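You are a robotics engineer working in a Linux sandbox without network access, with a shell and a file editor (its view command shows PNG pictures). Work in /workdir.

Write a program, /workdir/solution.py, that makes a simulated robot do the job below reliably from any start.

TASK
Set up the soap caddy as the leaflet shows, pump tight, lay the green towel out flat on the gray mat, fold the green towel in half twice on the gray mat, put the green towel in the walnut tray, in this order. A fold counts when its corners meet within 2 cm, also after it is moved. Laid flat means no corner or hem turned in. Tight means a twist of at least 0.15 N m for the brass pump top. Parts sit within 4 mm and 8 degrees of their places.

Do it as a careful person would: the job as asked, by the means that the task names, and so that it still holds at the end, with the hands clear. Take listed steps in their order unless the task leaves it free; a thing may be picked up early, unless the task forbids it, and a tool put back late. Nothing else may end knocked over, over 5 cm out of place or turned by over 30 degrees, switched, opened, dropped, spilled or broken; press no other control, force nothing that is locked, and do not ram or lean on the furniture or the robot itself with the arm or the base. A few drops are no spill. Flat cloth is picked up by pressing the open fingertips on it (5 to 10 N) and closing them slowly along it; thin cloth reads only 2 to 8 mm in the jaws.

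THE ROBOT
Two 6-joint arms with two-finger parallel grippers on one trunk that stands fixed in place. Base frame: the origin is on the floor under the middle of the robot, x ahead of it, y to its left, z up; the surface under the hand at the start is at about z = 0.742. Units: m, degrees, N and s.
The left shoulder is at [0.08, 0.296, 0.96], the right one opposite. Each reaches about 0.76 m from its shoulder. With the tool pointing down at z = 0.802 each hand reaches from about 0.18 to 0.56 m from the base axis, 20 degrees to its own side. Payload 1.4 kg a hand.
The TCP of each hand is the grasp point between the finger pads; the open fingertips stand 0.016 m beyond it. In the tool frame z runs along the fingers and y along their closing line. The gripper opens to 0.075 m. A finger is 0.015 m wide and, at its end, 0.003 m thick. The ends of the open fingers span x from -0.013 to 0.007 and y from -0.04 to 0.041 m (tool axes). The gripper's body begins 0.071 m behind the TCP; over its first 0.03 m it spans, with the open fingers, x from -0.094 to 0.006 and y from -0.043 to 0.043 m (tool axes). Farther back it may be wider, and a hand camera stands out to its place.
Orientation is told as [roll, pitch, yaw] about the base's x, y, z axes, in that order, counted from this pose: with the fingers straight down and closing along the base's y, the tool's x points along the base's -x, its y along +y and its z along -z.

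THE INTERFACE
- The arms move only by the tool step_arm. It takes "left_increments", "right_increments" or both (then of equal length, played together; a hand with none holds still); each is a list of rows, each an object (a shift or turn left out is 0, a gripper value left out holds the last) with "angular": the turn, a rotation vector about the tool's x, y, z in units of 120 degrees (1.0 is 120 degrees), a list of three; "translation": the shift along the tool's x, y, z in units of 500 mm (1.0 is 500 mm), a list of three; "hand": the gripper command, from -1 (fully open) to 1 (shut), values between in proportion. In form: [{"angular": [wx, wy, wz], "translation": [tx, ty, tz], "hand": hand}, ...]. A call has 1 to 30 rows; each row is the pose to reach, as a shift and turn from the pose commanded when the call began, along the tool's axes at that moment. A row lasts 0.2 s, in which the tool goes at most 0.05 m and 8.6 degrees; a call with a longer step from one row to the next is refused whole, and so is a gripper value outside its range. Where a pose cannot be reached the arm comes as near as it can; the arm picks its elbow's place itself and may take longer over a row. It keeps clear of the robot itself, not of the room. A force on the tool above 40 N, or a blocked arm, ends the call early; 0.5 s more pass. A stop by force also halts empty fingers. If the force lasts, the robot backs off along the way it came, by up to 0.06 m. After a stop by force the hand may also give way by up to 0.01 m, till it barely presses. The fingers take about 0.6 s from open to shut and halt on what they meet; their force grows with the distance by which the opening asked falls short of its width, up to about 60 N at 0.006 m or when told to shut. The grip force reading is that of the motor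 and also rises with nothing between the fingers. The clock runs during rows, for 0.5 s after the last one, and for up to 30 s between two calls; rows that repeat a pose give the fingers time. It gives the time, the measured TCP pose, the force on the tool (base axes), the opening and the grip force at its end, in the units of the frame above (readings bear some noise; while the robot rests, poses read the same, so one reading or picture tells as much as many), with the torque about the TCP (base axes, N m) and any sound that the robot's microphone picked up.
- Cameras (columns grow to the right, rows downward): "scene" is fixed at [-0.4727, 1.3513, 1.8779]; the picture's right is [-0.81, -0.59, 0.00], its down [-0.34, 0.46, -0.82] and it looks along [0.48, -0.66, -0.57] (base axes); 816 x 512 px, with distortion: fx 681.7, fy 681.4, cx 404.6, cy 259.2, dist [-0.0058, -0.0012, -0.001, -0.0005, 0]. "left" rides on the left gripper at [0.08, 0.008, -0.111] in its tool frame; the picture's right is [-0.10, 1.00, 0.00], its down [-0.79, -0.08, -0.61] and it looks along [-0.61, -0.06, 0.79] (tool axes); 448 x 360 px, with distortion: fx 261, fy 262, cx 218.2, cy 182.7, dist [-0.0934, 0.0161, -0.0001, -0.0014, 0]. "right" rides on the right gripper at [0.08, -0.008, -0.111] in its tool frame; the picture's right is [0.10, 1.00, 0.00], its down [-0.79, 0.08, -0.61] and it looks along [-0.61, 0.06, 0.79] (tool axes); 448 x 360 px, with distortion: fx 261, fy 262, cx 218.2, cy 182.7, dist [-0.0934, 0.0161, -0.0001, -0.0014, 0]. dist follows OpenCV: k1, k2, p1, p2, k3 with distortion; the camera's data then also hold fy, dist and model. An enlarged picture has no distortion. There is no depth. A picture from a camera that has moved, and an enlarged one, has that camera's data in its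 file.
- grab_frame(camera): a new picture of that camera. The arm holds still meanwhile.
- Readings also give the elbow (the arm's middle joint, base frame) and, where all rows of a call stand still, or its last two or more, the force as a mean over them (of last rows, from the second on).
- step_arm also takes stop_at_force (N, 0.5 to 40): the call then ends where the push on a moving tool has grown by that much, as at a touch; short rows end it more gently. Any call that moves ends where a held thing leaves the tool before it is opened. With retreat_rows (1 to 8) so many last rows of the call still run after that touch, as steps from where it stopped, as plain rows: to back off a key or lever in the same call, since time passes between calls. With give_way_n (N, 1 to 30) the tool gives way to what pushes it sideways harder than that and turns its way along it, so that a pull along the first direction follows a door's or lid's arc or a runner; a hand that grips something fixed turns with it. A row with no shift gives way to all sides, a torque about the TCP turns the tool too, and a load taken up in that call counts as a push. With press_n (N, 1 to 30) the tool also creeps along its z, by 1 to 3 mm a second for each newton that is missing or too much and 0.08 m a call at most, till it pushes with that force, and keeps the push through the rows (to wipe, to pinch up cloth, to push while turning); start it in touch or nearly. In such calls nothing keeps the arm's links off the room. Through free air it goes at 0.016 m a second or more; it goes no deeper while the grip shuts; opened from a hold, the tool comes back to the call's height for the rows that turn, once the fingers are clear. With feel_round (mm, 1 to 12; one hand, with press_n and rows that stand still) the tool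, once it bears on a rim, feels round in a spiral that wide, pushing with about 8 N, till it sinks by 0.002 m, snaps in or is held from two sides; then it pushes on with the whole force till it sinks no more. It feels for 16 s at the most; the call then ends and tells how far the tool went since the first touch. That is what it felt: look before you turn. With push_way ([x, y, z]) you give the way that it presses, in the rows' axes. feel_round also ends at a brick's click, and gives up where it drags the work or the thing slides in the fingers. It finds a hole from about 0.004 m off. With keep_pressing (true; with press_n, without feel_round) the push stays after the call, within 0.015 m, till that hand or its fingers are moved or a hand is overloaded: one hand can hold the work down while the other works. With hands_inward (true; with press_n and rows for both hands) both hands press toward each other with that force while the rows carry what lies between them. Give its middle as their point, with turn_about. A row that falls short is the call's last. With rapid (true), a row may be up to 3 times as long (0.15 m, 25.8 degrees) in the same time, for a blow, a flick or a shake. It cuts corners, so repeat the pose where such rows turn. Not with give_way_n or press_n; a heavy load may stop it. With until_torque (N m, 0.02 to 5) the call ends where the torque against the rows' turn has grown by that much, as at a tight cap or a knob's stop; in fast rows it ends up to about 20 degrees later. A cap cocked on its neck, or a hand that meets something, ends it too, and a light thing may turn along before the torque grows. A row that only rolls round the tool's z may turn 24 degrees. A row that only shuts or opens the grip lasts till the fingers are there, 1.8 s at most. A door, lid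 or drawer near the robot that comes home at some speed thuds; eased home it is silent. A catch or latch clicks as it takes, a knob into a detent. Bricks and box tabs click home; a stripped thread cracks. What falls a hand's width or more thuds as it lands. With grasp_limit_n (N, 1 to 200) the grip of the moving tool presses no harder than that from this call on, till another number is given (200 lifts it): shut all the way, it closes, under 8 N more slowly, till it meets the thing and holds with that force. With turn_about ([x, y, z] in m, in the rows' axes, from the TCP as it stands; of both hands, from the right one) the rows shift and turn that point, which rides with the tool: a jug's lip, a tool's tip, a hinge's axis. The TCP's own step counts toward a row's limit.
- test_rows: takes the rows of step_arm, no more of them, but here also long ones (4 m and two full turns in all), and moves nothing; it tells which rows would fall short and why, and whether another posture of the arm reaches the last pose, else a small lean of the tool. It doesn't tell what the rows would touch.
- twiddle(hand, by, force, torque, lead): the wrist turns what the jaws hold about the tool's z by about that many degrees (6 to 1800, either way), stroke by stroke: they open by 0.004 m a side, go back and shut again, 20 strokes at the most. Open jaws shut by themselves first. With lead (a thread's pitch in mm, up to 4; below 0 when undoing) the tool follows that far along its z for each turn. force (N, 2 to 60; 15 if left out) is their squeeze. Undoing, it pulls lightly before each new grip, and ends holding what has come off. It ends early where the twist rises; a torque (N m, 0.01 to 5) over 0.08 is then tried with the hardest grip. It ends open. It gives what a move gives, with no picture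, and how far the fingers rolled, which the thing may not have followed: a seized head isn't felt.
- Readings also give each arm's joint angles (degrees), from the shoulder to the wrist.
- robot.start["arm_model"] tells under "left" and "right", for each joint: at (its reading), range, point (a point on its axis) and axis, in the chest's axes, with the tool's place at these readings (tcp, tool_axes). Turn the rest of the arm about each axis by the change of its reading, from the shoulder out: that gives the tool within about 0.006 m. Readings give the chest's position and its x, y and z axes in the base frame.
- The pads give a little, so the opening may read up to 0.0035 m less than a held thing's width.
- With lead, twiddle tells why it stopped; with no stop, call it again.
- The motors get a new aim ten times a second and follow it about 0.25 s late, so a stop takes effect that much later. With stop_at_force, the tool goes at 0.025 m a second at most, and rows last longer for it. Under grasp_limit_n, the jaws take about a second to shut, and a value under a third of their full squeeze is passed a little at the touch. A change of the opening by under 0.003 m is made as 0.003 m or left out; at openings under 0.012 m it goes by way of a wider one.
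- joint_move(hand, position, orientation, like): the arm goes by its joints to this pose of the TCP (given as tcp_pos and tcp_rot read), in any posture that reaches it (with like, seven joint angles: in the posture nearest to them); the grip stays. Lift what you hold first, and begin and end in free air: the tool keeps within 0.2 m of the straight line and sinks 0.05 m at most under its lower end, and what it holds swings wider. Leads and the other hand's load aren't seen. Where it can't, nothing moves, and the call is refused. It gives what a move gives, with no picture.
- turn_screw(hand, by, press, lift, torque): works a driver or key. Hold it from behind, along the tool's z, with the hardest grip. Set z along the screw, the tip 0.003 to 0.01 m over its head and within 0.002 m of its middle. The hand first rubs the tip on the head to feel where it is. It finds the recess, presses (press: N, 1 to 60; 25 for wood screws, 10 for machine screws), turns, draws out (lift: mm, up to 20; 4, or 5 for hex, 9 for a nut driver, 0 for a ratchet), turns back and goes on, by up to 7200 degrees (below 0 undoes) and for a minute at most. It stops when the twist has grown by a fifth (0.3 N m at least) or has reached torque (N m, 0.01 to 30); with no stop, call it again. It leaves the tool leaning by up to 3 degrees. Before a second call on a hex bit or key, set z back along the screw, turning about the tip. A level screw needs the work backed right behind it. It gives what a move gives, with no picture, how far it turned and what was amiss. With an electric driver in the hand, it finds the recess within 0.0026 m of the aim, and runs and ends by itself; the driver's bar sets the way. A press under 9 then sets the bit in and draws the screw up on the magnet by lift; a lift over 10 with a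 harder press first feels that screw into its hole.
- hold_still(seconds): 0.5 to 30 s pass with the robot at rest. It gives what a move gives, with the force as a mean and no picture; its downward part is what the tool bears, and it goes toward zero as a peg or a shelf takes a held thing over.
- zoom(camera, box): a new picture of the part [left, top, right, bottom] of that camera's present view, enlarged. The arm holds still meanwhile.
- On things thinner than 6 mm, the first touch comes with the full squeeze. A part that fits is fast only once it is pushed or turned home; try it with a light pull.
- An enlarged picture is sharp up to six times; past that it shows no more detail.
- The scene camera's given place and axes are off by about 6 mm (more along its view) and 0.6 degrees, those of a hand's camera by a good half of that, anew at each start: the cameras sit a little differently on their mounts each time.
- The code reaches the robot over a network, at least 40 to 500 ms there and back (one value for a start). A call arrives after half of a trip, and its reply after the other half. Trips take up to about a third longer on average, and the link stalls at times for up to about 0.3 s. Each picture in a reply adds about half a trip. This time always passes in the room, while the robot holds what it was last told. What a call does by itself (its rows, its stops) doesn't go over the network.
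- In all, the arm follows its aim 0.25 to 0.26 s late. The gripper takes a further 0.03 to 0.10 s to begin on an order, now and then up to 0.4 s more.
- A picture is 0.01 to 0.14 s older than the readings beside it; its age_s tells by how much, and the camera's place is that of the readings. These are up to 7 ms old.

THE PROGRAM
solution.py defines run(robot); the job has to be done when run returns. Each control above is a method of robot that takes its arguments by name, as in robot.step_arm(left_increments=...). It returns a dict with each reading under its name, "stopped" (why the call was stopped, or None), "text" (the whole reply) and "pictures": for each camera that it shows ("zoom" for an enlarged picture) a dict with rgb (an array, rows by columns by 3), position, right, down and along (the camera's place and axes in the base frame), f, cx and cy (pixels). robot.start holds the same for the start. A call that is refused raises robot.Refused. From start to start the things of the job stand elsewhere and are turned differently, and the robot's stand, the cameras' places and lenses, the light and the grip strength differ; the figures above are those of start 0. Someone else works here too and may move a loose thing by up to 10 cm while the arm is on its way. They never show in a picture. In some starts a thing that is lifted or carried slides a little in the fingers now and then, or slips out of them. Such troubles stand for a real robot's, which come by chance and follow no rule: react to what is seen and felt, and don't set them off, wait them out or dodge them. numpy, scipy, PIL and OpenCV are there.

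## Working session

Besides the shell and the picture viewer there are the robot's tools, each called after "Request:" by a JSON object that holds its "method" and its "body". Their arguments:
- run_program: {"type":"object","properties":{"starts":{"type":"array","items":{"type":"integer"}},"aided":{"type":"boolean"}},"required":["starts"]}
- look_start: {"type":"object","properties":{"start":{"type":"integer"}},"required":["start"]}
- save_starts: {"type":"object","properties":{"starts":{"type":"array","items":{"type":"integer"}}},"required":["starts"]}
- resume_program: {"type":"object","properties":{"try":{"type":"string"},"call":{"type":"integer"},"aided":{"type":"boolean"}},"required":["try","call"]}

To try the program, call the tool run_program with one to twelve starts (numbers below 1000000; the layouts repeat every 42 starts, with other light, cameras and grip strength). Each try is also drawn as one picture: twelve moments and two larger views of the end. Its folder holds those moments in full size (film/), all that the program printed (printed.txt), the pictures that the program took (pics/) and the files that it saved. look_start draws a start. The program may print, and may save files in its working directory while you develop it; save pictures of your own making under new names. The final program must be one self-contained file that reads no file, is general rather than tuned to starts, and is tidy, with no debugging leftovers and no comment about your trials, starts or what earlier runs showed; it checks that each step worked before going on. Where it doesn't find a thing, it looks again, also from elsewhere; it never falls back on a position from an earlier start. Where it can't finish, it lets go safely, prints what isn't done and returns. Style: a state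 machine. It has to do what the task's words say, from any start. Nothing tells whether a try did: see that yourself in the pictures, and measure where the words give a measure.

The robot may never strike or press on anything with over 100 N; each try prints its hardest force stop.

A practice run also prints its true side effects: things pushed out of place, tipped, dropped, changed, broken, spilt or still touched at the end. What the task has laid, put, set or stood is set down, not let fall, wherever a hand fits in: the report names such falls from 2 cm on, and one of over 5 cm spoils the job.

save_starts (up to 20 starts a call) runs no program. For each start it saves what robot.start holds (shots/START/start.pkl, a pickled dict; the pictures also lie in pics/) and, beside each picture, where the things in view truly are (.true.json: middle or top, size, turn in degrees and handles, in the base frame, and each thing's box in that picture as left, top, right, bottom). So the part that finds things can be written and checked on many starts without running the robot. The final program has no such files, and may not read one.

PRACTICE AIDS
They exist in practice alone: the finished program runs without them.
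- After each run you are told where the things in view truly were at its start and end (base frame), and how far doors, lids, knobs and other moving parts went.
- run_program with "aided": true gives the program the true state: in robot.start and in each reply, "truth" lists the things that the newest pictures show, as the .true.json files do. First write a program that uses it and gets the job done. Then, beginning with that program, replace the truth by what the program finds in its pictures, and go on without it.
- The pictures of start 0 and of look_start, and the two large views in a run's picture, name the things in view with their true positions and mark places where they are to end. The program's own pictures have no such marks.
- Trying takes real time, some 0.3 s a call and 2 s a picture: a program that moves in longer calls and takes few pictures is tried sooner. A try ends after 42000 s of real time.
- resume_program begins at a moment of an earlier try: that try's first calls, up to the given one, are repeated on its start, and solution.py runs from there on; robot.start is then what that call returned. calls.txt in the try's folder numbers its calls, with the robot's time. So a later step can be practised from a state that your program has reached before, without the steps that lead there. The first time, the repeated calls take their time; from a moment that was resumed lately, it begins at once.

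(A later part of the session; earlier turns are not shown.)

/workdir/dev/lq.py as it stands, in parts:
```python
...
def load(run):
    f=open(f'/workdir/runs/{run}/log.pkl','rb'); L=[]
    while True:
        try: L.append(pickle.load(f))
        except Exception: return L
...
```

Request:
{"method": "run_program", "body": {"starts": [315,316,318,319,320,321,322,323,324,325,326,327]}}

```text
start 315: the program ran to its end; ended at 1685 s after 808 calls; force stops 0; side effects: none; picture: runs/067_start315/film.png
truly, at the start (base frame, m): square soap bottle middle [0.692, 0.431, 0.785], turned 5.0 degrees; votive candle middle [0.384, 0.33, 0.765], turned -102.0 degrees; soap dish middle [0.362, 0.415, 0.749], turned -8.0 degrees; guest soap middle [0.358, 0.251, 0.751], turned 3.0 degrees; brass pump top middle [0.47, 0.453, 0.755], turned -52.0 degrees; green towel middle [0.63, -0.358, 0.758], its own corners [[0.615, -0.262, 0.743], [0.58, -0.37, 0.743], [0.583, -0.458, 0.763], [0.69, -0.251, 0.743]], 34% lying open; gray mat top [0.505, 0.005, 0.742], turned -90.0 degrees; walnut tray top [0.421, -0.377, 0.746], turned -98.0 degrees; pump stand middle [0.549, 0.433, 0.76], turned -90.0 degrees; marble soap caddy middle [0.5, 0.31, 0.751], turned -90.0 degrees; walnut tray middle [0.421, -0.377, 0.751], turned -98.0 degrees
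truly, at the end (base frame, m): square soap bottle middle [0.533, 0.344, 0.793], turned -2.0 degrees; votive candle middle [0.533, 0.273, 0.779], turned -108.0 degrees; soap dish middle [0.468, 0.31, 0.765], turned -90.0 degrees; guest soap middle [0.467, 0.309, 0.776], turned -90.0 degrees; brass pump top middle [0.524, 0.342, 0.831], turned -167.0 degrees; green towel middle [0.425, -0.38, 0.759], its own corners [[0.489, -0.294, 0.761], [0.492, -0.298, 0.755], [0.489, -0.299, 0.749], [0.488, -0.302, 0.77]], 26% lying open; gray mat top [0.505, 0.005, 0.742], turned -90.0 degrees; walnut tray top [0.421, -0.377, 0.746], turned -98.0 degrees; walnut tray middle [0.421, -0.377, 0.751], turned -98.0 degrees; marble soap caddy middle [0.5, 0.31, 0.751], turned -90.0 degrees; pump stand middle [0.549, 0.433, 0.76], turned -90.0 degrees
Setback in "seat the dish": the dish has moved
All done

start 316: the program ran to its end; ended at 1100 s after 819 calls; force stops 0; side effects: none; picture: runs/067_start316/film.png
truly, at the start (base frame, m): square soap bottle middle [0.431, 0.474, 0.785], turned 154.0 degrees; votive candle middle [0.531, 0.501, 0.765], turned -5.0 degrees; soap dish middle [0.327, 0.409, 0.749], turned 138.0 degrees; guest soap middle [0.306, 0.226, 0.751], turned 25.0 degrees; brass pump top middle [0.552, 0.393, 0.755], turned -173.0 degrees; green towel middle [0.604, -0.465, 0.76], its own corners [[0.601, -0.357, 0.743], [0.552, -0.466, 0.743], [0.525, -0.601, 0.754], [0.682, -0.384, 0.743]], 38% lying open; walnut tray top [0.384, -0.411, 0.746], turned -80.0 degrees; pump stand middle [0.516, 0.382, 0.76], turned -90.0 degrees; walnut tray middle [0.384, -0.411, 0.751], turned -80.0 degrees; marble soap caddy middle [0.45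, 0.26, 0.751], turned -90.0 degrees
truly, at the end (base frame, m): square soap bottle middle [0.479, 0.296, 0.793], turned 91.0 degrees; votive candle middle [0.481, 0.224, 0.779], turned 17.0 degrees; soap dish middle [0.414, 0.26, 0.765], turned 92.0 degrees; guest soap middle [0.414, 0.259, 0.776], turned -88.0 degrees; brass pump top middle [0.486, 0.29, 0.831], turned -40.0 degrees; green towel middle [0.39, -0.405, 0.758], its own corners [[0.438, -0.322, 0.767], [0.437, -0.309, 0.749], [0.438, -0.31, 0.755], [0.433, -0.307, 0.763]], 25% lying open; gray mat top [0.455, -0.045, 0.742], turned -90.0 degrees; walnut tray top [0.384, -0.411, 0.746], turned -80.0 degrees; marble soap caddy middle [0.447, 0.261, 0.751], turned -88.0 degrees; walnut tray middle [0.384, -0.411, 0.751], turned -80.0 degrees; pump stand middle [0.512, 0.381, 0.76], turned -87.0 degrees
Setback in "seat the pump": the pump does not go in
All done

start 318: the program ran to its end; ended at 835 s after 558 calls; force stops 0; side effects: none; picture: runs/067_start318/film.png
truly, at the start (base frame, m): square soap bottle middle [0.383, 0.503, 0.785], turned 119.0 degrees; votive candle middle [0.302, 0.45, 0.765], turned 74.0 degrees; soap dish middle [0.314, 0.361, 0.749], turned 19.0 degrees; guest soap middle [0.313, 0.232, 0.751], turned -102.0 degrees; brass pump top middle [0.595, 0.453, 0.755], turned -15.0 degrees; green towel middle [0.641, -0.392, 0.758], its own corners [[0.613, -0.305, 0.743], [0.592, -0.415, 0.743], [0.616, -0.506, 0.762], [0.712, -0.281, 0.743]], 32% lying open; gray mat top [0.455, -0.045, 0.742], turned -90.0 degrees; walnut tray top [0.384, -0.403, 0.746], turned -77.0 degrees; pump stand middle [0.499, 0.383, 0.76], turned -90.0 degrees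; marble soap caddy middle [0.45, 0.26, 0.751], turned -90.0 degrees; walnut tray middle [0.384, -0.403, 0.751], turned -77.0 degrees
truly, at the end (base frame, m): square soap bottle middle [0.483, 0.294, 0.793], turned 89.0 degrees; votive candle middle [0.484, 0.223, 0.779], turned 2.0 degrees; soap dish middle [0.417, 0.26, 0.765], turned -90.0 degrees; guest soap middle [0.418, 0.259, 0.776], turned -90.0 degrees; brass pump top middle [0.474, 0.294, 0.831], turned -177.0 degrees; green towel middle [0.393, -0.409, 0.758], its own corners [[0.447, -0.323, 0.766], [0.441, -0.318, 0.749], [0.441, -0.318, 0.755], [0.442, -0.311, 0.763]], 27% lying open; gray mat top [0.455, -0.045, 0.742], turned -90.0 degrees; walnut tray top [0.384, -0.403, 0.746], turned -77.0 degrees; marble soap caddy middle [0.45, 0.26, 0.751], turned -90.0 degrees; walnut tray middle [0.384, -0.403, 0.751], turned -77.0 degrees; pump stand middle [0.499, 0.383, 0.76], turned -90.0 degrees
All done

start 319: the program ran to its end; ended at 1746 s after 1022 calls; force stops 0; side effects: none; picture: runs/067_start319/film.png
truly, at the start (base frame, m): square soap bottle middle [0.273, 0.539, 0.785], turned 72.0 degrees; votive candle middle [0.259, 0.463, 0.765], turned -108.0 degrees; soap dish middle [0.359, 0.638, 0.749], turned 141.0 degrees; guest soap middle [0.243, 0.357, 0.751], turned 1.0 degrees; brass pump top middle [0.539, 0.515, 0.755], turned -65.0 degrees; green towel middle [0.55, -0.257, 0.761], its own corners [[0.522, -0.164, 0.743], [0.488, -0.275, 0.743], [0.529, -0.305, 0.786], [0.589, -0.159, 0.743]], 35% lying open; gray mat top [0.405, 0.105, 0.742], turned -90.0 degrees; walnut tray top [0.339, -0.244, 0.746], turned -85.0 degrees; marble soap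 caddy middle [0.4, 0.41, 0.751], turned -90.0 degrees; walnut tray middle [0.339, -0.244, 0.751], turned -85.0 degrees; pump stand middle [0.449, 0.533, 0.76], turned -90.0 degrees
truly, at the end (base frame, m): square soap bottle middle [0.433, 0.444, 0.793], turned -1.0 degrees; votive candle middle [0.432, 0.373, 0.779], turned -172.0 degrees; soap dish middle [0.367, 0.409, 0.765], turned 90.0 degrees; guest soap middle [0.369, 0.409, 0.776], turned -90.0 degrees; brass pump top middle [0.424, 0.441, 0.831], turned -160.0 degrees; green towel middle [0.334, -0.248, 0.76], its own corners [[0.383, -0.16, 0.749], [0.389, -0.162, 0.771], [0.391, -0.156, 0.759], [0.38, -0.158, 0.755]], 25% lying open; gray mat top [0.405, 0.105, 0.742], turned -90.0 degrees; walnut tray top [0.339, -0.257, 0.746], turned -88.0 degrees; walnut tray middle [0.339, -0.257, 0.751], turned -88.0 degrees; marble soap caddy middle [0.4, 0.41, 0.751], turned -90.0 degrees; pump stand middle [0.449, 0.533, 0.76], turned -90.0 degrees
Setback in "shake the towel out": the towel hangs in a lump
Setback in "shake the towel out": the towel hangs in a lump
Setback in "shake the towel out": the towel hangs in a lump
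All done

start 320: the program ran to its end; ended at 1362 s after 781 calls; force stops 0; side effects: none; picture: runs/067_start320/film.png
truly, at the start (base frame, m): square soap bottle middle [0.586, 0.535, 0.785], turned 114.0 degrees; votive candle middle [0.265, 0.457, 0.765], turned -118.0 degrees; soap dish middle [0.357, 0.486, 0.749], turned -109.0 degrees; guest soap middle [0.263, 0.261, 0.751], turned -8.0 degrees; brass pump top middle [0.475, 0.435, 0.755], turned -11.0 degrees; green towel middle [0.544, -0.396, 0.76], its own corners [[0.555, -0.304, 0.743], [0.491, -0.391, 0.743], [0.462, -0.471, 0.763], [0.63, -0.323, 0.743]], 34% lying open; gray mat top [0.405, 0.005, 0.742], turned -90.0 degrees; marble soap caddy middle [0.4, 0.31, 0.751], turned -90.0 degrees; pump stand middle [0.513, 0.44, 0.76], turned -99.0 degrees; soap caddy leaflet middle [0.687, 0.243, 0.873], turned -85.0 degrees; walnut tray middle [0.335, -0.382, 0.751], turned -84.0 degrees
truly, at the end (base frame, m): square soap bottle middle [0.433, 0.344, 0.793], turned 89.0 degrees; votive candle middle [0.433, 0.272, 0.779], turned -148.0 degrees; soap dish middle [0.369, 0.31, 0.765], turned 90.0 degrees; guest soap middle [0.368, 0.311, 0.776], turned 90.0 degrees; brass pump top middle [0.425, 0.341, 0.831], turned -164.0 degrees; green towel middle [0.338, -0.384, 0.759], its own corners [[0.396, -0.299, 0.749], [0.397, -0.305, 0.772], [0.387, -0.29, 0.761], [0.394, -0.299, 0.757]], 26% lying open; gray mat top [0.405, 0.005, 0.742], turned -90.0 degrees; walnut tray top [0.335, -0.382, 0.746], turned -84.0 degrees; marble soap caddy middle [0.4, 0.31, 0.751], turned -90.0 degrees; walnut tray middle [0.335, -0.382, 0.751], turned -84.0 degrees; pump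 stand middle [0.513, 0.44, 0.76], turned -99.0 degrees; soap caddy leaflet middle [0.687, 0.243, 0.873], turned -85.0 degrees
Setback in "seat the soap": the soap slipped out of the jaws
Setback in "seat the soap": the soap slipped out of the jaws
All done

start 321: the program ran to its end; ended at 831 s after 575 calls; force stops 0; side effects: none; picture: runs/067_start321/film.png
truly, at the start (base frame, m): square soap bottle middle [0.256, 0.531, 0.785], turned -118.0 degrees; votive candle middle [0.227, 0.45, 0.765], turned -59.0 degrees; soap dish middle [0.307, 0.633, 0.749], turned 0.0 degrees; guest soap middle [0.211, 0.368, 0.751], turned 9.0 degrees; brass pump top middle [0.192, 0.621, 0.755], turned 79.0 degrees; green towel middle [0.493, -0.287, 0.758], its own corners [[0.474, -0.188, 0.743], [0.441, -0.3, 0.743], [0.438, -0.409, 0.775], [0.546, -0.181, 0.743]], 36% lying open; gray mat top [0.355, 0.105, 0.742], turned -90.0 degrees; walnut tray top [0.289, -0.278, 0.746], turned -87.0 degrees; pump stand middle [0.399, 0.533, 0.76], turned -90.0 degrees; marble soap caddy middle [0.35, 0.41, 0.751], turned -90.0 degrees; walnut tray middle [0.289, -0.278, 0.751], turned -87.0 degrees
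truly, at the end (base frame, m): square soap bottle middle [0.383, 0.444, 0.793], turned 179.0 degrees; votive candle middle [0.382, 0.373, 0.779], turned -117.0 degrees; soap dish middle [0.317, 0.41, 0.765], turned -90.0 degrees; guest soap middle [0.317, 0.409, 0.776], turned -90.0 degrees; brass pump top middle [0.391, 0.441, 0.831], turned -18.0 degrees; green towel middle [0.288, -0.279, 0.758], its own corners [[0.329, -0.183, 0.755], [0.328, -0.18, 0.764], [0.337, -0.191, 0.766], [0.33, -0.182, 0.749]], 26% lying open; gray mat top [0.355, 0.105, 0.742], turned -90.0 degrees; walnut tray top [0.289, -0.278, 0.746], turned -87.0 degrees; walnut tray middle [0.289, -0.278, 0.751], turned -87.0 degrees; marble soap caddy middle [0.35, 0.41, 0.751], turned -90.0 degrees; pump stand middle [0.399, 0.533, 0.76], turned -90.0 degrees; soap caddy leaflet middle [0.654, 0.383, 0.873], turned -82.0 degrees
Setback in "seat the dish": the dish slipped out of the jaws
All done

start 322: the program ran to its end; ended at 901 s after 547 calls; force stops 0; side effects: none; picture: runs/067_start322/film.png
truly, at the start (base frame, m): square soap bottle middle [0.322, 0.43, 0.785], turned 92.0 degrees; votive candle middle [0.271, 0.361, 0.765], turned -84.0 degrees; soap dish middle [0.438, 0.543, 0.749], turned -18.0 degrees; guest soap middle [0.247, 0.275, 0.751], turned 2.0 degrees; brass pump top middle [0.658, 0.372, 0.755], turned -94.0 degrees; green towel middle [0.62, -0.334, 0.762], its own corners [[0.619, -0.243, 0.743], [0.561, -0.332, 0.743], [0.553, -0.388, 0.764], [0.674, -0.253, 0.743]], 33% lying open; gray mat top [0.405, 0.005, 0.742], turned -90.0 degrees; walnut tray top [0.35, -0.355, 0.746], turned -102.0 degrees; marble soap caddy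 middle [0.4, 0.31, 0.751], turned -90.0 degrees; walnut tray middle [0.35, -0.355, 0.751], turned -102.0 degrees; pump stand middle [0.449, 0.433, 0.76], turned -90.0 degrees
truly, at the end (base frame, m): square soap bottle middle [0.433, 0.344, 0.793], turned 89.0 degrees; votive candle middle [0.433, 0.273, 0.779], turned -135.0 degrees; soap dish middle [0.368, 0.31, 0.765], turned -90.0 degrees; guest soap middle [0.367, 0.309, 0.776], turned -89.0 degrees; brass pump top middle [0.424, 0.342, 0.831], turned -167.0 degrees; green towel middle [0.35, -0.355, 0.759], its own corners [[0.427, -0.285, 0.755], [0.423, -0.281, 0.767], [0.429, -0.294, 0.768], [0.43, -0.287, 0.749]], 26% lying open; gray mat top [0.405, 0.005, 0.742], turned -90.0 degrees; walnut tray top [0.35, -0.355, 0.746], turned -102.0 degrees; walnut tray middle [0.35, -0.355, 0.751], turned -102.0 degrees; marble soap caddy middle [0.4, 0.31, 0.751], turned -90.0 degrees; pump stand middle [0.449, 0.433, 0.76], turned -90.0 degrees
All done

start 323: the program ran to its end; ended at 898 s after 613 calls; force stops 0; side effects: none; picture: runs/067_start323/film.png
truly, at the start (base frame, m): square soap bottle middle [0.296, 0.598, 0.785], turned -38.0 degrees; votive candle middle [0.191, 0.426, 0.765], turned -108.0 degrees; soap dish middle [0.222, 0.514, 0.749], turned 2.0 degrees; guest soap middle [0.231, 0.352, 0.751], turned -2.0 degrees; brass pump top middle [0.495, 0.533, 0.755], turned 13.0 degrees; green towel middle [0.526, -0.265, 0.76], its own corners [[0.536, -0.167, 0.743], [0.474, -0.257, 0.743], [0.433, -0.38, 0.76], [0.611, -0.189, 0.743]], 36% lying open; gray mat top [0.355, 0.105, 0.742], turned -90.0 degrees; walnut tray top [0.298, -0.268, 0.746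], turned -75.0 degrees; pump stand middle [0.399, 0.533, 0.76], turned -90.0 degrees; marble soap caddy middle [0.35, 0.41, 0.751], turned -90.0 degrees; walnut tray middle [0.298, -0.268, 0.751], turned -75.0 degrees
truly, at the end (base frame, m): square soap bottle middle [0.383, 0.444, 0.793], turned -91.0 degrees; votive candle middle [0.383, 0.373, 0.779], turned -143.0 degrees; soap dish middle [0.318, 0.41, 0.765], turned -90.0 degrees; guest soap middle [0.317, 0.41, 0.776], turned -90.0 degrees; brass pump top middle [0.375, 0.441, 0.831], turned -158.0 degrees; green towel middle [0.307, -0.274, 0.758], its own corners [[0.348, -0.176, 0.754], [0.356, -0.178, 0.762], [0.355, -0.189, 0.768], [0.348, -0.179, 0.749]], 27% lying open; gray mat top [0.355, 0.105, 0.742], turned -90.0 degrees; walnut tray top [0.298, -0.268, 0.746], turned -75.0 degrees; walnut tray middle [0.298, -0.268, 0.751], turned -75.0 degrees; marble soap caddy middle [0.35, 0.41, 0.751], turned -90.0 degrees; pump stand middle [0.399, 0.533, 0.76], turned -90.0 degrees; soap caddy leaflet middle [0.665, 0.248, 0.873], turned -87.0 degrees
Setback in "seat the soap": the soap has moved
Setback in "seat the soap": the soap has slid in the jaws
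All done

start 324: the program ran to its end; ended at 964 s after 627 calls; force stops 0; side effects: none; picture: runs/067_start324/film.png
truly, at the start (base frame, m): square soap bottle middle [0.461, 0.659, 0.785], turned -119.0 degrees; votive candle middle [0.306, 0.636, 0.765], turned -6.0 degrees; soap dish middle [0.315, 0.554, 0.749], turned 0.0 degrees; guest soap middle [0.308, 0.441, 0.751], turned -32.0 degrees; brass pump top middle [0.6, 0.509, 0.755], turned 55.0 degrees; green towel middle [0.595, -0.207, 0.757], its own corners [[0.562, -0.124, 0.746], [0.517, -0.233, 0.743], [0.583, -0.356, 0.743], [0.702, -0.163, 0.743]], 41% lying open; gray mat top [0.455, 0.155, 0.742], turned -90.0 degrees; walnut tray top [0.424, -0.212, 0.746], turned -92.0 degrees; walnut tray middle [0.424, -0.212, 0.751], turned -92.0 degrees; marble soap caddy middle [0.45, 0.46, 0.751], turned -90.0 degrees; pump stand middle [0.499, 0.583, 0.76], turned -90.0 degrees
truly, at the end (base frame, m): square soap bottle middle [0.483, 0.494, 0.793], turned 180.0 degrees; votive candle middle [0.483, 0.423, 0.779], turned -70.0 degrees; soap dish middle [0.418, 0.46, 0.765], turned -90.0 degrees; guest soap middle [0.418, 0.461, 0.776], turned 90.0 degrees; brass pump top middle [0.49, 0.488, 0.831], turned -40.0 degrees; green towel middle [0.424, -0.202, 0.759], its own corners [[0.492, -0.122, 0.755], [0.481, -0.117, 0.764], [0.483, -0.13, 0.77], [0.492, -0.116, 0.749]], 26% lying open; gray mat top [0.455, 0.155, 0.742], turned -90.0 degrees; walnut tray top [0.424, -0.212, 0.746], turned -92.0 degrees; walnut tray middle [0.424, -0.212, 0.751], turned -92.0 degrees; marble soap caddy middle [0.45, 0.46, 0.751], turned -90.0 degrees; pump stand middle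 [0.499, 0.583, 0.76], turned -90.0 degrees
All done

start 325: the program ran to its end; ended at 969 s after 633 calls; force stops 0; side effects: none; picture: runs/067_start325/film.png
truly, at the start (base frame, m): square soap bottle middle [0.365, 0.386, 0.785], turned -46.0 degrees; votive candle middle [0.6, 0.455, 0.765], turned -55.0 degrees; soap dish middle [0.495, 0.547, 0.749], turned 10.0 degrees; guest soap middle [0.375, 0.526, 0.751], turned -109.0 degrees; brass pump top middle [0.491, 0.434, 0.784], turned 13.0 degrees; green towel middle [0.678, -0.343, 0.758], its own corners [[0.705, -0.252, 0.743], [0.625, -0.335, 0.743], [0.597, -0.438, 0.759], [0.798, -0.289, 0.743]], 35% lying open; gray mat top [0.505, 0.005, 0.742], turned -90.0 degrees; walnut tray top [0.414, -0.346, 0.746], turned -87.0 degrees; pump stand middle [0.482, 0.432, 0.76], turned -77.0 degrees; marble soap caddy middle [0.5, 0.31, 0.751], turned -90.0 degrees; walnut tray middle [0.414, -0.346, 0.751], turned -87.0 degrees
truly, at the end (base frame, m): square soap bottle middle [0.533, 0.344, 0.793], turned -91.0 degrees; votive candle middle [0.533, 0.273, 0.779], turned -66.0 degrees; soap dish middle [0.468, 0.31, 0.765], turned -90.0 degrees; guest soap middle [0.469, 0.311, 0.776], turned 91.0 degrees; brass pump top middle [0.532, 0.353, 0.831], turned 95.0 degrees; green towel middle [0.42, -0.346, 0.759], its own corners [[0.485, -0.263, 0.755], [0.481, -0.261, 0.766], [0.483, -0.272, 0.77], [0.484, -0.262, 0.749]], 25% lying open; gray mat top [0.505, 0.005, 0.742], turned -90.0 degrees; walnut tray top [0.414, -0.346, 0.746], turned -87.0 degrees; walnut tray middle [0.414, -0.346, 0.751], turned -87.0 degrees; marble soap caddy middle [0.5, 0.31, 0.751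], turned -90.0 degrees; pump stand middle [0.481, 0.43, 0.76], turned -77.0 degrees
All done

start 326: the program ran to its end; ended at 931 s after 640 calls; force stops 0; side effects: none; picture: runs/067_start326/film.png
truly, at the start (base frame, m): square soap bottle middle [0.292, 0.58, 0.785], turned 96.0 degrees; votive candle middle [0.413, 0.565, 0.765], turned -151.0 degrees; soap dish middle [0.332, 0.482, 0.749], turned 8.0 degrees; guest soap middle [0.31, 0.33, 0.751], turned 15.0 degrees; brass pump top middle [0.609, 0.504, 0.755], turned 75.0 degrees; green towel middle [0.622, -0.305, 0.759], its own corners [[0.647, -0.226, 0.743], [0.568, -0.295, 0.743], [0.542, -0.355, 0.761], [0.727, -0.235, 0.743]], 32% lying open; gray mat top [0.455, 0.055, 0.742], turned -90.0 degrees; walnut tray top [0.385, -0.319, 0.746], turned -75.0 degrees; pump stand middle [0.499, 0.483, 0.76], turned -90.0 degrees; marble soap caddy middle [0.45, 0.36, 0.751], turned -90.0 degrees; walnut tray middle [0.385, -0.319, 0.751], turned -75.0 degrees
truly, at the end (base frame, m): square soap bottle middle [0.483, 0.394, 0.793], turned 89.0 degrees; votive candle middle [0.483, 0.322, 0.779], turned 117.0 degrees; soap dish middle [0.418, 0.36, 0.765], turned -90.0 degrees; guest soap middle [0.417, 0.361, 0.776], turned 90.0 degrees; brass pump top middle [0.49, 0.388, 0.831], turned -41.0 degrees; green towel middle [0.378, -0.309, 0.759], its own corners [[0.412, -0.212, 0.755], [0.413, -0.213, 0.762], [0.421, -0.222, 0.77], [0.408, -0.203, 0.749]], 26% lying open; gray mat top [0.455, 0.055, 0.742], turned -90.0 degrees; walnut tray top [0.385, -0.319, 0.746], turned -75.0 degrees; walnut tray middle [0.385, -0.319, 0.751], turned -75.0 degrees; marble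 soap caddy middle [0.45, 0.36, 0.751], turned -90.0 degrees; pump stand middle [0.499, 0.483, 0.76], turned -90.0 degrees
Setback in "seat the pump": the pump slipped out of the jaws
Not done: towel neatly in the tray

start 327: the program ran to its end; ended at 1229 s after 716 calls; force stops 0; side effects: none; picture: runs/067_start327/film.png
truly, at the start (base frame, m): square soap bottle middle [0.373, 0.523, 0.785], turned -122.0 degrees; votive candle middle [0.34, 0.312, 0.765], turned -75.0 degrees; soap dish middle [0.52, 0.482, 0.749], turned -95.0 degrees; guest soap middle [0.373, 0.394, 0.751], turned 113.0 degrees; brass pump top middle [0.591, 0.488, 0.785], turned -89.0 degrees; green towel middle [0.638, -0.41, 0.762], its own corners [[0.663, -0.315, 0.743], [0.587, -0.395, 0.743], [0.534, -0.532, 0.743], [0.714, -0.346, 0.743]], 37% lying open; gray mat top [0.505, 0.005, 0.742], turned -90.0 degrees; walnut tray top [0.446, -0.383, 0.746], turned -71.0 degrees; walnut tray middle [0.446, -0.383, 0.751], turned -71.0 degrees; marble soap caddy middle [0.5, 0.31, 0.751], turned -90.0 degrees; pump stand middle [0.608, 0.465, 0.76], turned -85.0 degrees
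truly, at the end (base frame, m): square soap bottle middle [0.533, 0.344, 0.793], turned 179.0 degrees; votive candle middle [0.532, 0.273, 0.779], turned -135.0 degrees; soap dish middle [0.467, 0.31, 0.765], turned 90.0 degrees; guest soap middle [0.467, 0.309, 0.776], turned 90.0 degrees; brass pump top middle [0.536, 0.352, 0.831], turned 67.0 degrees; green towel middle [0.45, -0.385, 0.759], its own corners [[0.475, -0.281, 0.763], [0.477, -0.285, 0.755], [0.476, -0.286, 0.749], [0.48, -0.288, 0.769]], 26% lying open; gray mat top [0.505, 0.005, 0.742], turned -90.0 degrees; walnut tray top [0.446, -0.383, 0.746], turned -71.0 degrees; walnut tray middle [0.446, -0.383, 0.751], turned -71.0 degrees; marble soap caddy middle [0.5, 0.31, 0.751], turned -90.0 degrees; pump stand middle [0.608, 0.463, 0.76], turned -82.0 degrees
All done
```

```bash
cd /workdir/dev; ls ../runs/067_start326 ; cat ../runs/067_start326/printed.txt | head; ls ../runs/067_start326/pics | wc -l; ls ../runs/067_start326/pics | tail -8; df -h /workdir | tail -1; cat h6.py; cat res.sh
```

```text
calls.txt
film
film.png
pics
printed.txt
solution.py
Setback in "seat the pump": the pump slipped out of the jaws
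Not done: towel neatly in the tray
416
678_zoom.json
678_zoom.png
687_zoom.json
687_zoom.png
689_zoom.json
689_zoom.png
691_zoom.json
691_zoom.png
/dev/vda        252G  8.5G   73G  11% /
import re,glob,sys,numpy as np
arr=lambda s:np.array(s.split(),float)
for d in sorted(sum((glob.glob(f'/workdir/runs/{a}_*') for a in sys.argv[1:]),[])):
    t=open(d+'/out.txt').read()
    for m in re.finditer(r'look f2 a([\d.]+) \[(.*?)\][^\n]*?out \[(.*?)\] far \[(.*?)\] spread (\d+)\n== put the towel in the tray call (\d+)((?:.|\n)*?)tray a([\d.]+) \[(.*?)\].*?at \[(.*?)\] out \[(.*?)\] far \[(.*?)\] spread (\d+)',t):
        w=re.search(r'pinched right ([\d.]+) \[(.*?)\]',m[7]); p=re.search(r'poise right \[(.*?)\]',m[7]); dr=re.search(r'drift right \[(.*?)\]',m[7])
        f=lambda x:','.join('%d'%v for v in np.round(x))
        print(d[-12:].replace('_start',' ').strip('s/'),m[6],'w%.1f'%(float(w[1])*1e3),f(arr(w[2])),'from',f(arr(p[1])[:2]),'size',f(arr(m[2])),f(arr(m[9])),'at',f(arr(m[10])),'| out',f(arr(m[3])),'d',f(arr(m[11])-arr(m[3])),'far d',f(arr(m[12])-arr(m[4])),m[5],'->',m[13])
for r in ../runs/$1*; do echo ${r##*start} $(grep -h "look f[12]\|!! [0-9]* tray\|peek" $r/out.txt | sed "s/.*!! [0-9]* //; s/look //; s/peek/p/; s/ a[0-9.]* \[.*\] mis / m/; s/ over / o/; s/ c0//; s/\. /,/g; s/\.\]/]/g; s/ //g; s/out//; s/far//; s/spread/=/; s/at\[/@[/"); done
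```

View /workdir/runs/067_start326/film.png

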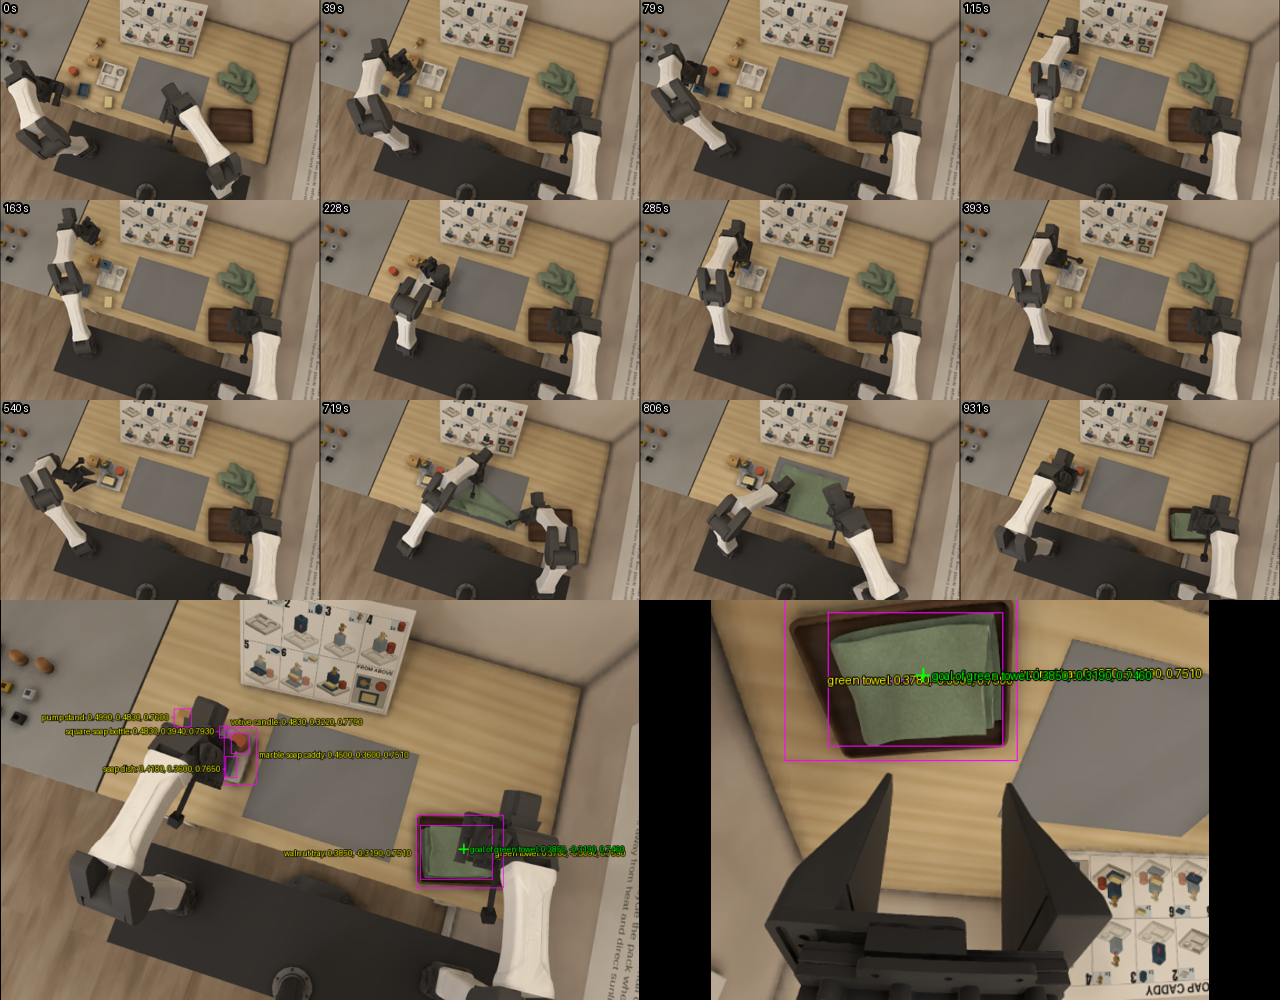

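```bash
cd /workdir/dev && python h6.py 064 066 | cut -c1-170
```

```text
064 252 751 w12.2 3,8,2 from 429,-68 size 176,137 174,136 at 2,-3 | out -4,2,4,-2 d 2,0,-1,0 far d 0,0,-1,2 16 -> 14
064 253 596 w12.7 0,13,1 from 423,-67 size 186,141 180,137 at 10,6 | out -2,-1,7,-4 d 1,0,-1,0 far d -1,0,-1,2 12 -> 11
064 256 623 w11.7 1,10,-1 from 428,-46 size 182,141 173,135 at 5,16 | out -4,2,4,-3 d 11,-2,-4,-4 far d -3,-1,0,3 8 -> 14
064 257 659 w14.8 2,11,-2 from 425,-64 size 184,141 184,138 at 2,2 | out -4,3,6,-4 d 5,0,-1,-4 far d -1,0,0,2 10 -> 13
064 259 579 w11.8 1,8,0 from 432,-68 size 180,138 176,139 at -5,6 | out -5,2,4,-1 d 3,0,1,-3 far d 0,-1,-1,1 10 -> 10
064 265 619 w12.7 0,12,-3 from 424,-66 size 182,134 178,132 at 2,22 | out -4,1,7,-4 d 3,0,-2,-1 far d 0,-1,-1,0 12 -> 10
064 266 674 w12.0 1,10,-2 from 422,-69 size 182,136 174,132 at -4,15 | out -5,0,6,-1 d 9,-2,-3,-3 far d -2,-1,0,2 14 -> 11
064 269 517 w12.7 2,14,0 from 422,-43 size 188,142 182,138 at 3,5 | out -7,-1,8,0 d 0,-1,0,1 far d 0,-1,-1,0 15 -> 16
064 272 645 w13.3 -1,8,0 from 417,-69 size 179,137 173,134 at 6,8 | out -3,3,4,-4 d 3,-2,-1,0 far d 0,-2,-1,3 13 -> 9
064 275 682 w11.8 2,10,-1 from 434,-58 size 182,142 172,134 at 4,10 | out -4,0,5,-1 d 13,-3,-4,-6 far d 0,0,-1,1 9 -> 16
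064 289 532 w12.5 1,13,-1 from 415,-67 size 177,139 172,133 at 6,5 | out 3,1,3,-6 d -1,1,0,-1 far d 1,-2,-1,1 9 -> 10
066 296 729 w12.5 3,11,1 from 432,-66 size 180,142 177,141 at 5,2 | out -1,3,2,-4 d 3,1,-1,-3 far d 0,1,-2,1 11 -> 13
066 297 631 w13.6 3,10,0 from 410,-45 size 188,144 187,144 at 6,6 | out -5,-1,10,-4 d -1,-2,1,1 far d 0,0,0,2 17 -> 18
066 300 759 w12.0 1,11,0 from 423,-56 size 188,140 180,138 at 3,12 | out -5,-2,10,-2 d -1,-1,0,2 far d 1,0,-1,0 15 -> 16
066 302 628 w14.3 -1,11,-1 from 421,-68 size 179,136 175,138 at 2,11 | out -5,2,4,-1 d 4,1,-1,-5 far d -3,-2,0,5 15 -> 9
066 303 634 w12.8 0,9,0 from 421,-62 size 183,136 176,136 at 6,5 | out -6,1,8,-3 d 3,0,-3,0 far d 0,-1,-1,1 15 -> 10
066 304 635 w12.4 2,9,0 from 430,-48 size 178,134 174,139 at 6,6 | out -7,2,4,2 d 4,-2,-2,-1 far d 0,0,-1,0 11 -> 7
066 305 779 w11.5 1,10,0 from 423,-47 size 181,139 174,138 at 4,4 | out -5,1,8,-4 d 7,0,-4,-3 far d -2,0,0,3 13 -> 11
066 306 573 w11.6 3,11,1 from 425,-53 size 183,143 181,133 at -4,6 | out -3,1,8,-7 d 3,0,-2,0 far d 0,0,-2,2 16 -> 13
066 309 596 w11.6 0,12,3 from 428,-67 size 181,139 178,137 at 8,-8 | out -5,3,3,-1 d 3,-1,1,-3 far d 0,-2,-1,2 12 -> 10
066 310 972 w11.1 0,11,1 from 432,-70 size 176,142 168,140 at 5,-4 | out 0,4,2,-5 d 2,0,0,-2 far d -1,-1,0,2 9 -> 11
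066 312 714 w13.3 1,12,1 from 406,-74 size 183,140 179,135 at 0,-5 | out -4,1,5,-2 d 2,-1,1,-3 far d -1,-1,-1,3 14 -> 11
066 313 684 w12.4 2,11,0 from 413,4 size 178,138 183,135 at 3,7 | out -3,1,7,-5 d 3,-1,-1,-1 far d -2,0,1,1 12 -> 12
```

```bash
cd /workdir/dev && cat > h7.py <<'E'
import pickle,sys,glob,re,numpy as np
np.set_printoptions(precision=0,suppress=True,linewidth=200)
for run in sys.argv[1:]:
    d=glob.glob(f'/workdir/runs/{run}')[0]
    a=int(re.findall(r'== put the towel in the tray call (\d+)',open(d+'/out.txt').read())[0])
    f=open(d+'/log.pkl','rb'); order=None; print(run); last=None
    while True:
        try: n,name,kw,r=pickle.load(f)
        except EOFError: break
        g=[t for t in r.get('truth') or [] if 'towel' in t['name']]
        if a<n<a+22 and g and name=='step_arm':
            c=np.array(g[0]['own_corners'])*1e3
            if order is None: order=np.argsort(c[:,2])
            c=c[order]
            if last is not None and np.abs(c-last).max()<0.6 and r['right_grip_width']>.03: continue
            last=c
            print(' ',n,'tcp',np.array(r['right_tcp_pos'])*1e3,'w%.0f'%(r['right_grip_width']*1e3),'y0 %.0f'%c[0,1],'dy',c[1:,1]-c[0,1],'z',c[:,2]-742)
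E
python h7.py 064_start275 064_start256 064_start266 066_start305 066_start300 066_start297 064_start269
```

```text
064_start275
  683 tcp [ 288. -136. 1002.] w15 y0 78 dy [4. 9. 3.] z [ 3.  9. 14. 26.]
  684 tcp [ 338. -304.  940.] w15 y0 78 dy [4. 9. 3.] z [ 3.  9. 14. 26.]
  686 tcp [ 360. -442.  925.] w15 y0 78 dy [4. 9. 3.] z [ 3.  9. 14. 26.]
  692 tcp [434. -55. 766.] w12 y0 65 dy [ 4. 10.  4.] z [ 3.  9. 14. 26.]
  693 tcp [ 346. -413.  801.] w11 y0 -285 dy [-12.  -8. -14.] z [ 7. 13. 18. 30.]
  694 tcp [ 344. -425.  791.] w11 y0 -291 dy [-13.  -9. -16.] z [ 7. 13. 18. 30.]
  695 tcp [ 341. -426.  776.] w11 y0 -292 dy [-12.  -8. -15.] z [ 7. 13. 18. 30.]
  696 tcp [ 338. -424.  773.] w60 y0 -286 dy [-12.  -8. -16.] z [ 7. 13. 18. 29.]
064_start256
  624 tcp [292. -36. 971.] w15 y0 90 dy [6. 8. 1.] z [ 3. 10. 16. 27.]
  625 tcp [ 302. -186.  942.] w15 y0 90 dy [6. 8. 1.] z [ 3. 10. 16. 27.]
  627 tcp [ 337. -305.  929.] w15 y0 90 dy [6. 8. 1.] z [ 3. 10. 16. 27.]
  633 tcp [426. -50. 767.] w12 y0 79 dy [7. 8. 0.] z [ 3. 10. 16. 27.]
  634 tcp [ 308. -301.  789.] w11 y0 -163 dy [ -8.  -8. -15.] z [ 7. 15. 21. 30.]
  635 tcp [ 311. -301.  776.] w11 y0 -163 dy [ -7.  -7. -14.] z [ 7. 15. 21. 31.]
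  636 tcp [ 311. -302.  774.] w60 y0 -153 dy [ -7.  -7. -14.] z [ 7. 15. 21. 30.]
064_start266
  675 tcp [ 330. -139. 1031.] w15 y0 74 dy [ 5. 10.  3.] z [ 3. 12. 14. 27.]
  676 tcp [ 423. -316.  948.] w15 y0 74 dy [ 5. 10.  3.] z [ 3. 12. 14. 27.]
  678 tcp [ 445. -410.  941.] w15 y0 74 dy [ 5. 10.  3.] z [ 3. 12. 14. 27.]
  683 tcp [425. -78. 770.] w75 y0 74 dy [ 5. 10.  3.] z [ 4. 12. 14. 27.]
  684 tcp [426. -67. 767.] w12 y0 61 dy [ 5. 10.  1.] z [ 3. 12. 14. 27.]
  685 tcp [ 462. -432.  794.] w12 y0 -287 dy [-6. -2. -9.] z [ 7. 16. 19. 31.]
  686 tcp [ 463. -432.  776.] w11 y0 -287 dy [-6. -1. -9.] z [ 7. 16. 19. 30.]
  687 tcp [ 464. -433.  771.] w60 y0 -273 dy [-6. -2. -9.] z [ 7. 16. 19. 30.]
066_start305
  780 tcp [291. -46. 988.] w15 y0 94 dy [ 6. 12.  0.] z [ 3.  7. 18. 23.]
  781 tcp [ 344. -207.  944.] w15 y0 94 dy [ 6. 12.  0.] z [ 3.  7. 18. 23.]
  783 tcp [ 388. -322.  926.] w15 y0 94 dy [ 6. 12.  0.] z [ 3.  7. 18. 23.]
  789 tcp [425. -56. 766.] w12 y0 79 dy [ 5. 11.  0.] z [ 3.  7. 18. 24.]
  790 tcp [ 379. -306.  792.] w11 y0 -176 dy [-1.  2. -8.] z [ 7. 13. 23. 28.]
  791 tcp [ 379. -306.  780.] w11 y0 -176 dy [-1.  3. -7.] z [ 7. 13. 23. 28.]
  792 tcp [ 377. -306.  776.] w60 y0 -169 dy [-1.  3. -8.] z [ 7. 13. 23. 28.]
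066_start300
  760 tcp [ 314. -187. 1018.] w14 y0 81 dy [ 3. 15.  3.] z [ 3.  8. 13. 20.]
  761 tcp [ 370. -357.  941.] w14 y0 81 dy [ 3. 15.  3.] z [ 3.  8. 13. 20.]
  763 tcp [ 394. -441.  935.] w14 y0 81 dy [ 3. 15.  3.] z [ 3.  8. 13. 20.]
  769 tcp [423. -51. 769.] w12 y0 66 dy [ 3. 15.  3.] z [ 3.  8. 13. 20.]
  770 tcp [ 398. -430.  819.] w12 y0 -326 dy [ 3. 16.  7.] z [ 7. 12. 17. 24.]
  771 tcp [ 398. -464.  798.] w12 y0 -348 dy [ 3. 15.  5.] z [ 7. 12. 17. 24.]
  772 tcp [ 394. -462.  777.] w12 y0 -347 dy [ 3. 16.  5.] z [ 7. 12. 17. 24.]
  773 tcp [ 394. -462.  778.] w60 y0 -334 dy [ 3. 16.  6.] z [ 7. 12. 17. 24.]
066_start297
  632 tcp [ 289.  -33. 1028.] w15 y0 90 dy [ 4. 15.  1.] z [ 3.  8. 13. 20.]
  633 tcp [ 280. -206.  944.] w15 y0 90 dy [ 4. 15.  1.] z [ 3.  8. 13. 20.]
  635 tcp [ 354. -307.  926.] w15 y0 90 dy [ 4. 15.  1.] z [ 3.  8. 13. 20.]
  640 tcp [412. -46. 767.] w75 y0 90 dy [ 4. 15.  2.] z [ 3.  8. 13. 20.]
  641 tcp [415. -36. 766.] w14 y0 73 dy [ 5. 15.  2.] z [ 3.  8. 13. 20.]
  642 tcp [ 289. -323.  789.] w13 y0 -230 dy [ 4. 14.  1.] z [ 7. 12. 18. 23.]
  643 tcp [ 288. -323.  774.] w13 y0 -230 dy [ 4. 15.  1.] z [ 7. 12. 18. 23.]
  644 tcp [ 287. -323.  775.] w60 y0 -218 dy [ 3. 14.  0.] z [ 7. 12. 18. 23.]
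064_start269
  518 tcp [253. -33. 973.] w15 y0 94 dy [ 6. 14.  6.] z [ 3.  8. 13. 21.]
  519 tcp [ 283. -202.  943.] w15 y0 94 dy [ 6. 14.  6.] z [ 3.  8. 13. 21.]
  521 tcp [ 294. -321.  921.] w15 y0 94 dy [ 6. 14.  6.] z [ 3.  8. 13. 21.]
  527 tcp [420. -32. 769.] w13 y0 81 dy [ 7. 15.  6.] z [ 3.  8. 13. 22.]
  528 tcp [ 262. -318.  792.] w12 y0 -206 dy [ 5. 15.  9.] z [ 7. 12. 16. 25.]
  529 tcp [ 263. -316.  778.] w12 y0 -202 dy [ 5. 16. 10.] z [ 7. 12. 16. 25.]
  530 tcp [ 261. -315.  775.] w60 y0 -193 dy [ 5. 15.  9.] z [ 7. 12. 16. 25.]
  531 tcp [ 265. -315.  830.] w60 y0 -193 dy [ 5. 15.  8.] z [ 7. 12. 16. 25.]
```

```bash
cd /workdir/dev && python - <<'E'
import cv2,glob,numpy as np
rows=[]
for r in ('067_start326','064_start275','064_start256'):
    fs=sorted(glob.glob(f'/workdir/runs/{r}/pics/*_zoom.png'),key=lambda f:int(f.split('/')[-1].split('_')[0]))
    ims=[cv2.resize(cv2.imread(f),(448,360)) for f in fs[-3:]]
    rows.append(np.hstack(ims))
cv2.imwrite('a.png',np.clip(np.vstack(rows)*1.4,0,255).astype(np.uint8))
E
```

```text
(no output)
```

View /workdir/dev/a.png

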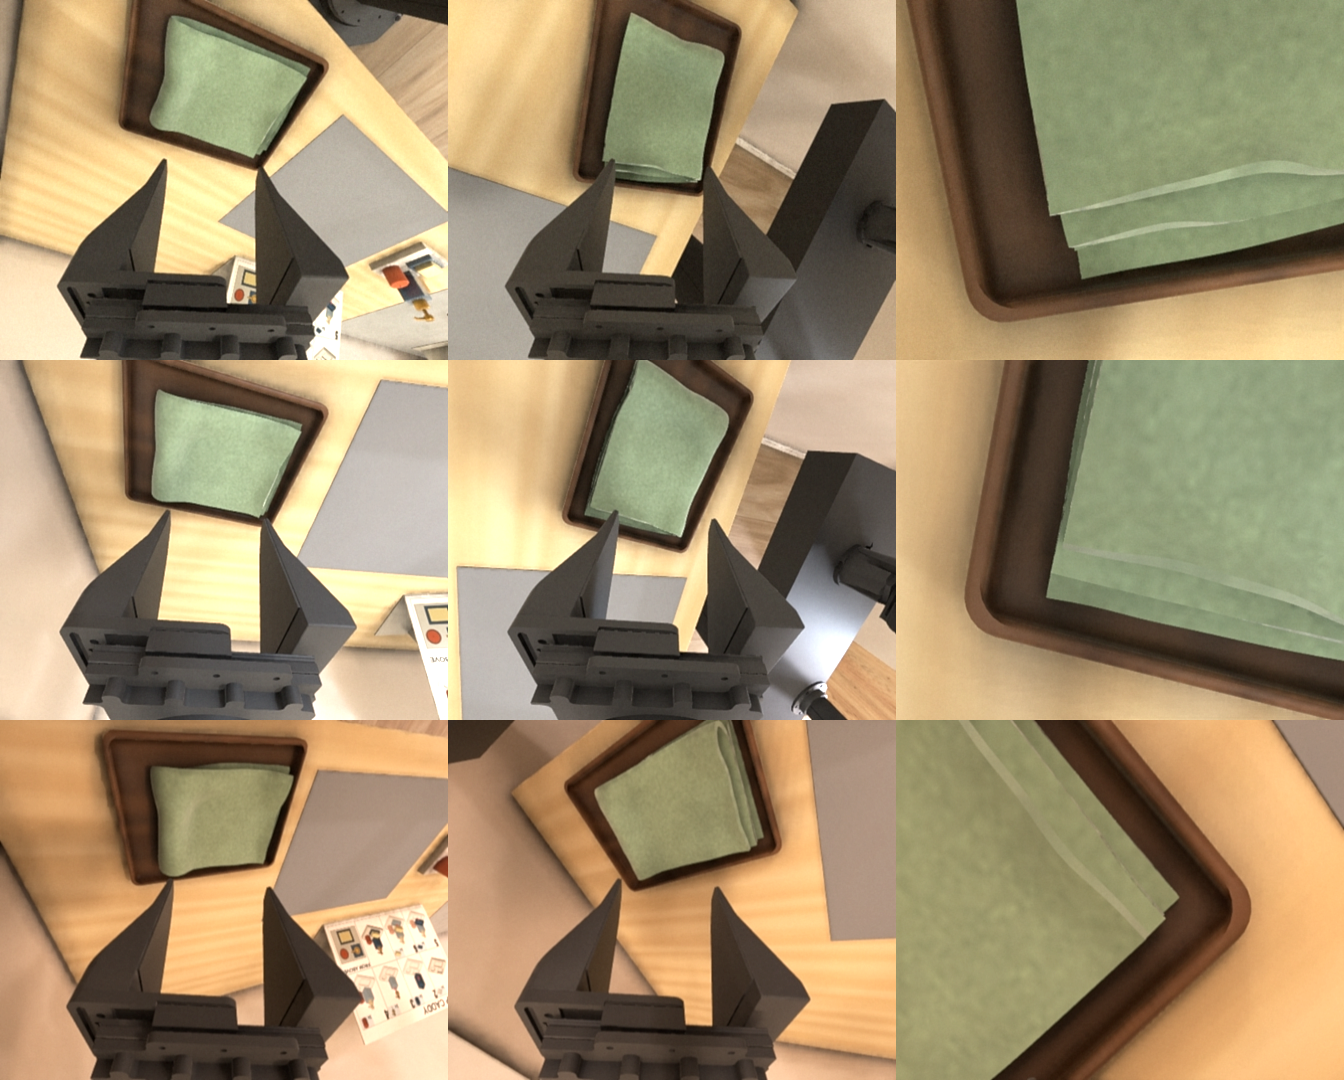

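```bash
cd /workdir/dev && ls t_*.py; cat t_towel.py; grep -l resumed t_*.py | head -3; ls ../runs/064_start275/cp_6* ../runs/064_start256/cp_6*
```

```text
t_a.py
t_b.py
t_c.py
t_caddy.py
t_cal.py
t_f2.py
t_job.py
t_parts.py
t_settle.py
t_sweep.py
t_towel.py
t_twice.py
def main(rec):
    j=Job(rec); j.scout.survey_left(); j.run('find the tray')
t_a.py
t_b.py
../runs/064_start256/cp_602.pkl
../runs/064_start256/cp_619.pkl
../runs/064_start256/cp_623.pkl
../runs/064_start256/cp_637.pkl
../runs/064_start256/cp_643.pkl
../runs/064_start275/cp_615.pkl
../runs/064_start275/cp_619.pkl
../runs/064_start275/cp_635.pkl
../runs/064_start275/cp_639.pkl
../runs/064_start275/cp_657.pkl
../runs/064_start275/cp_661.pkl
../runs/064_start275/cp_678.pkl
../runs/064_start275/cp_682.pkl
../runs/064_start275/cp_697.pkl
```

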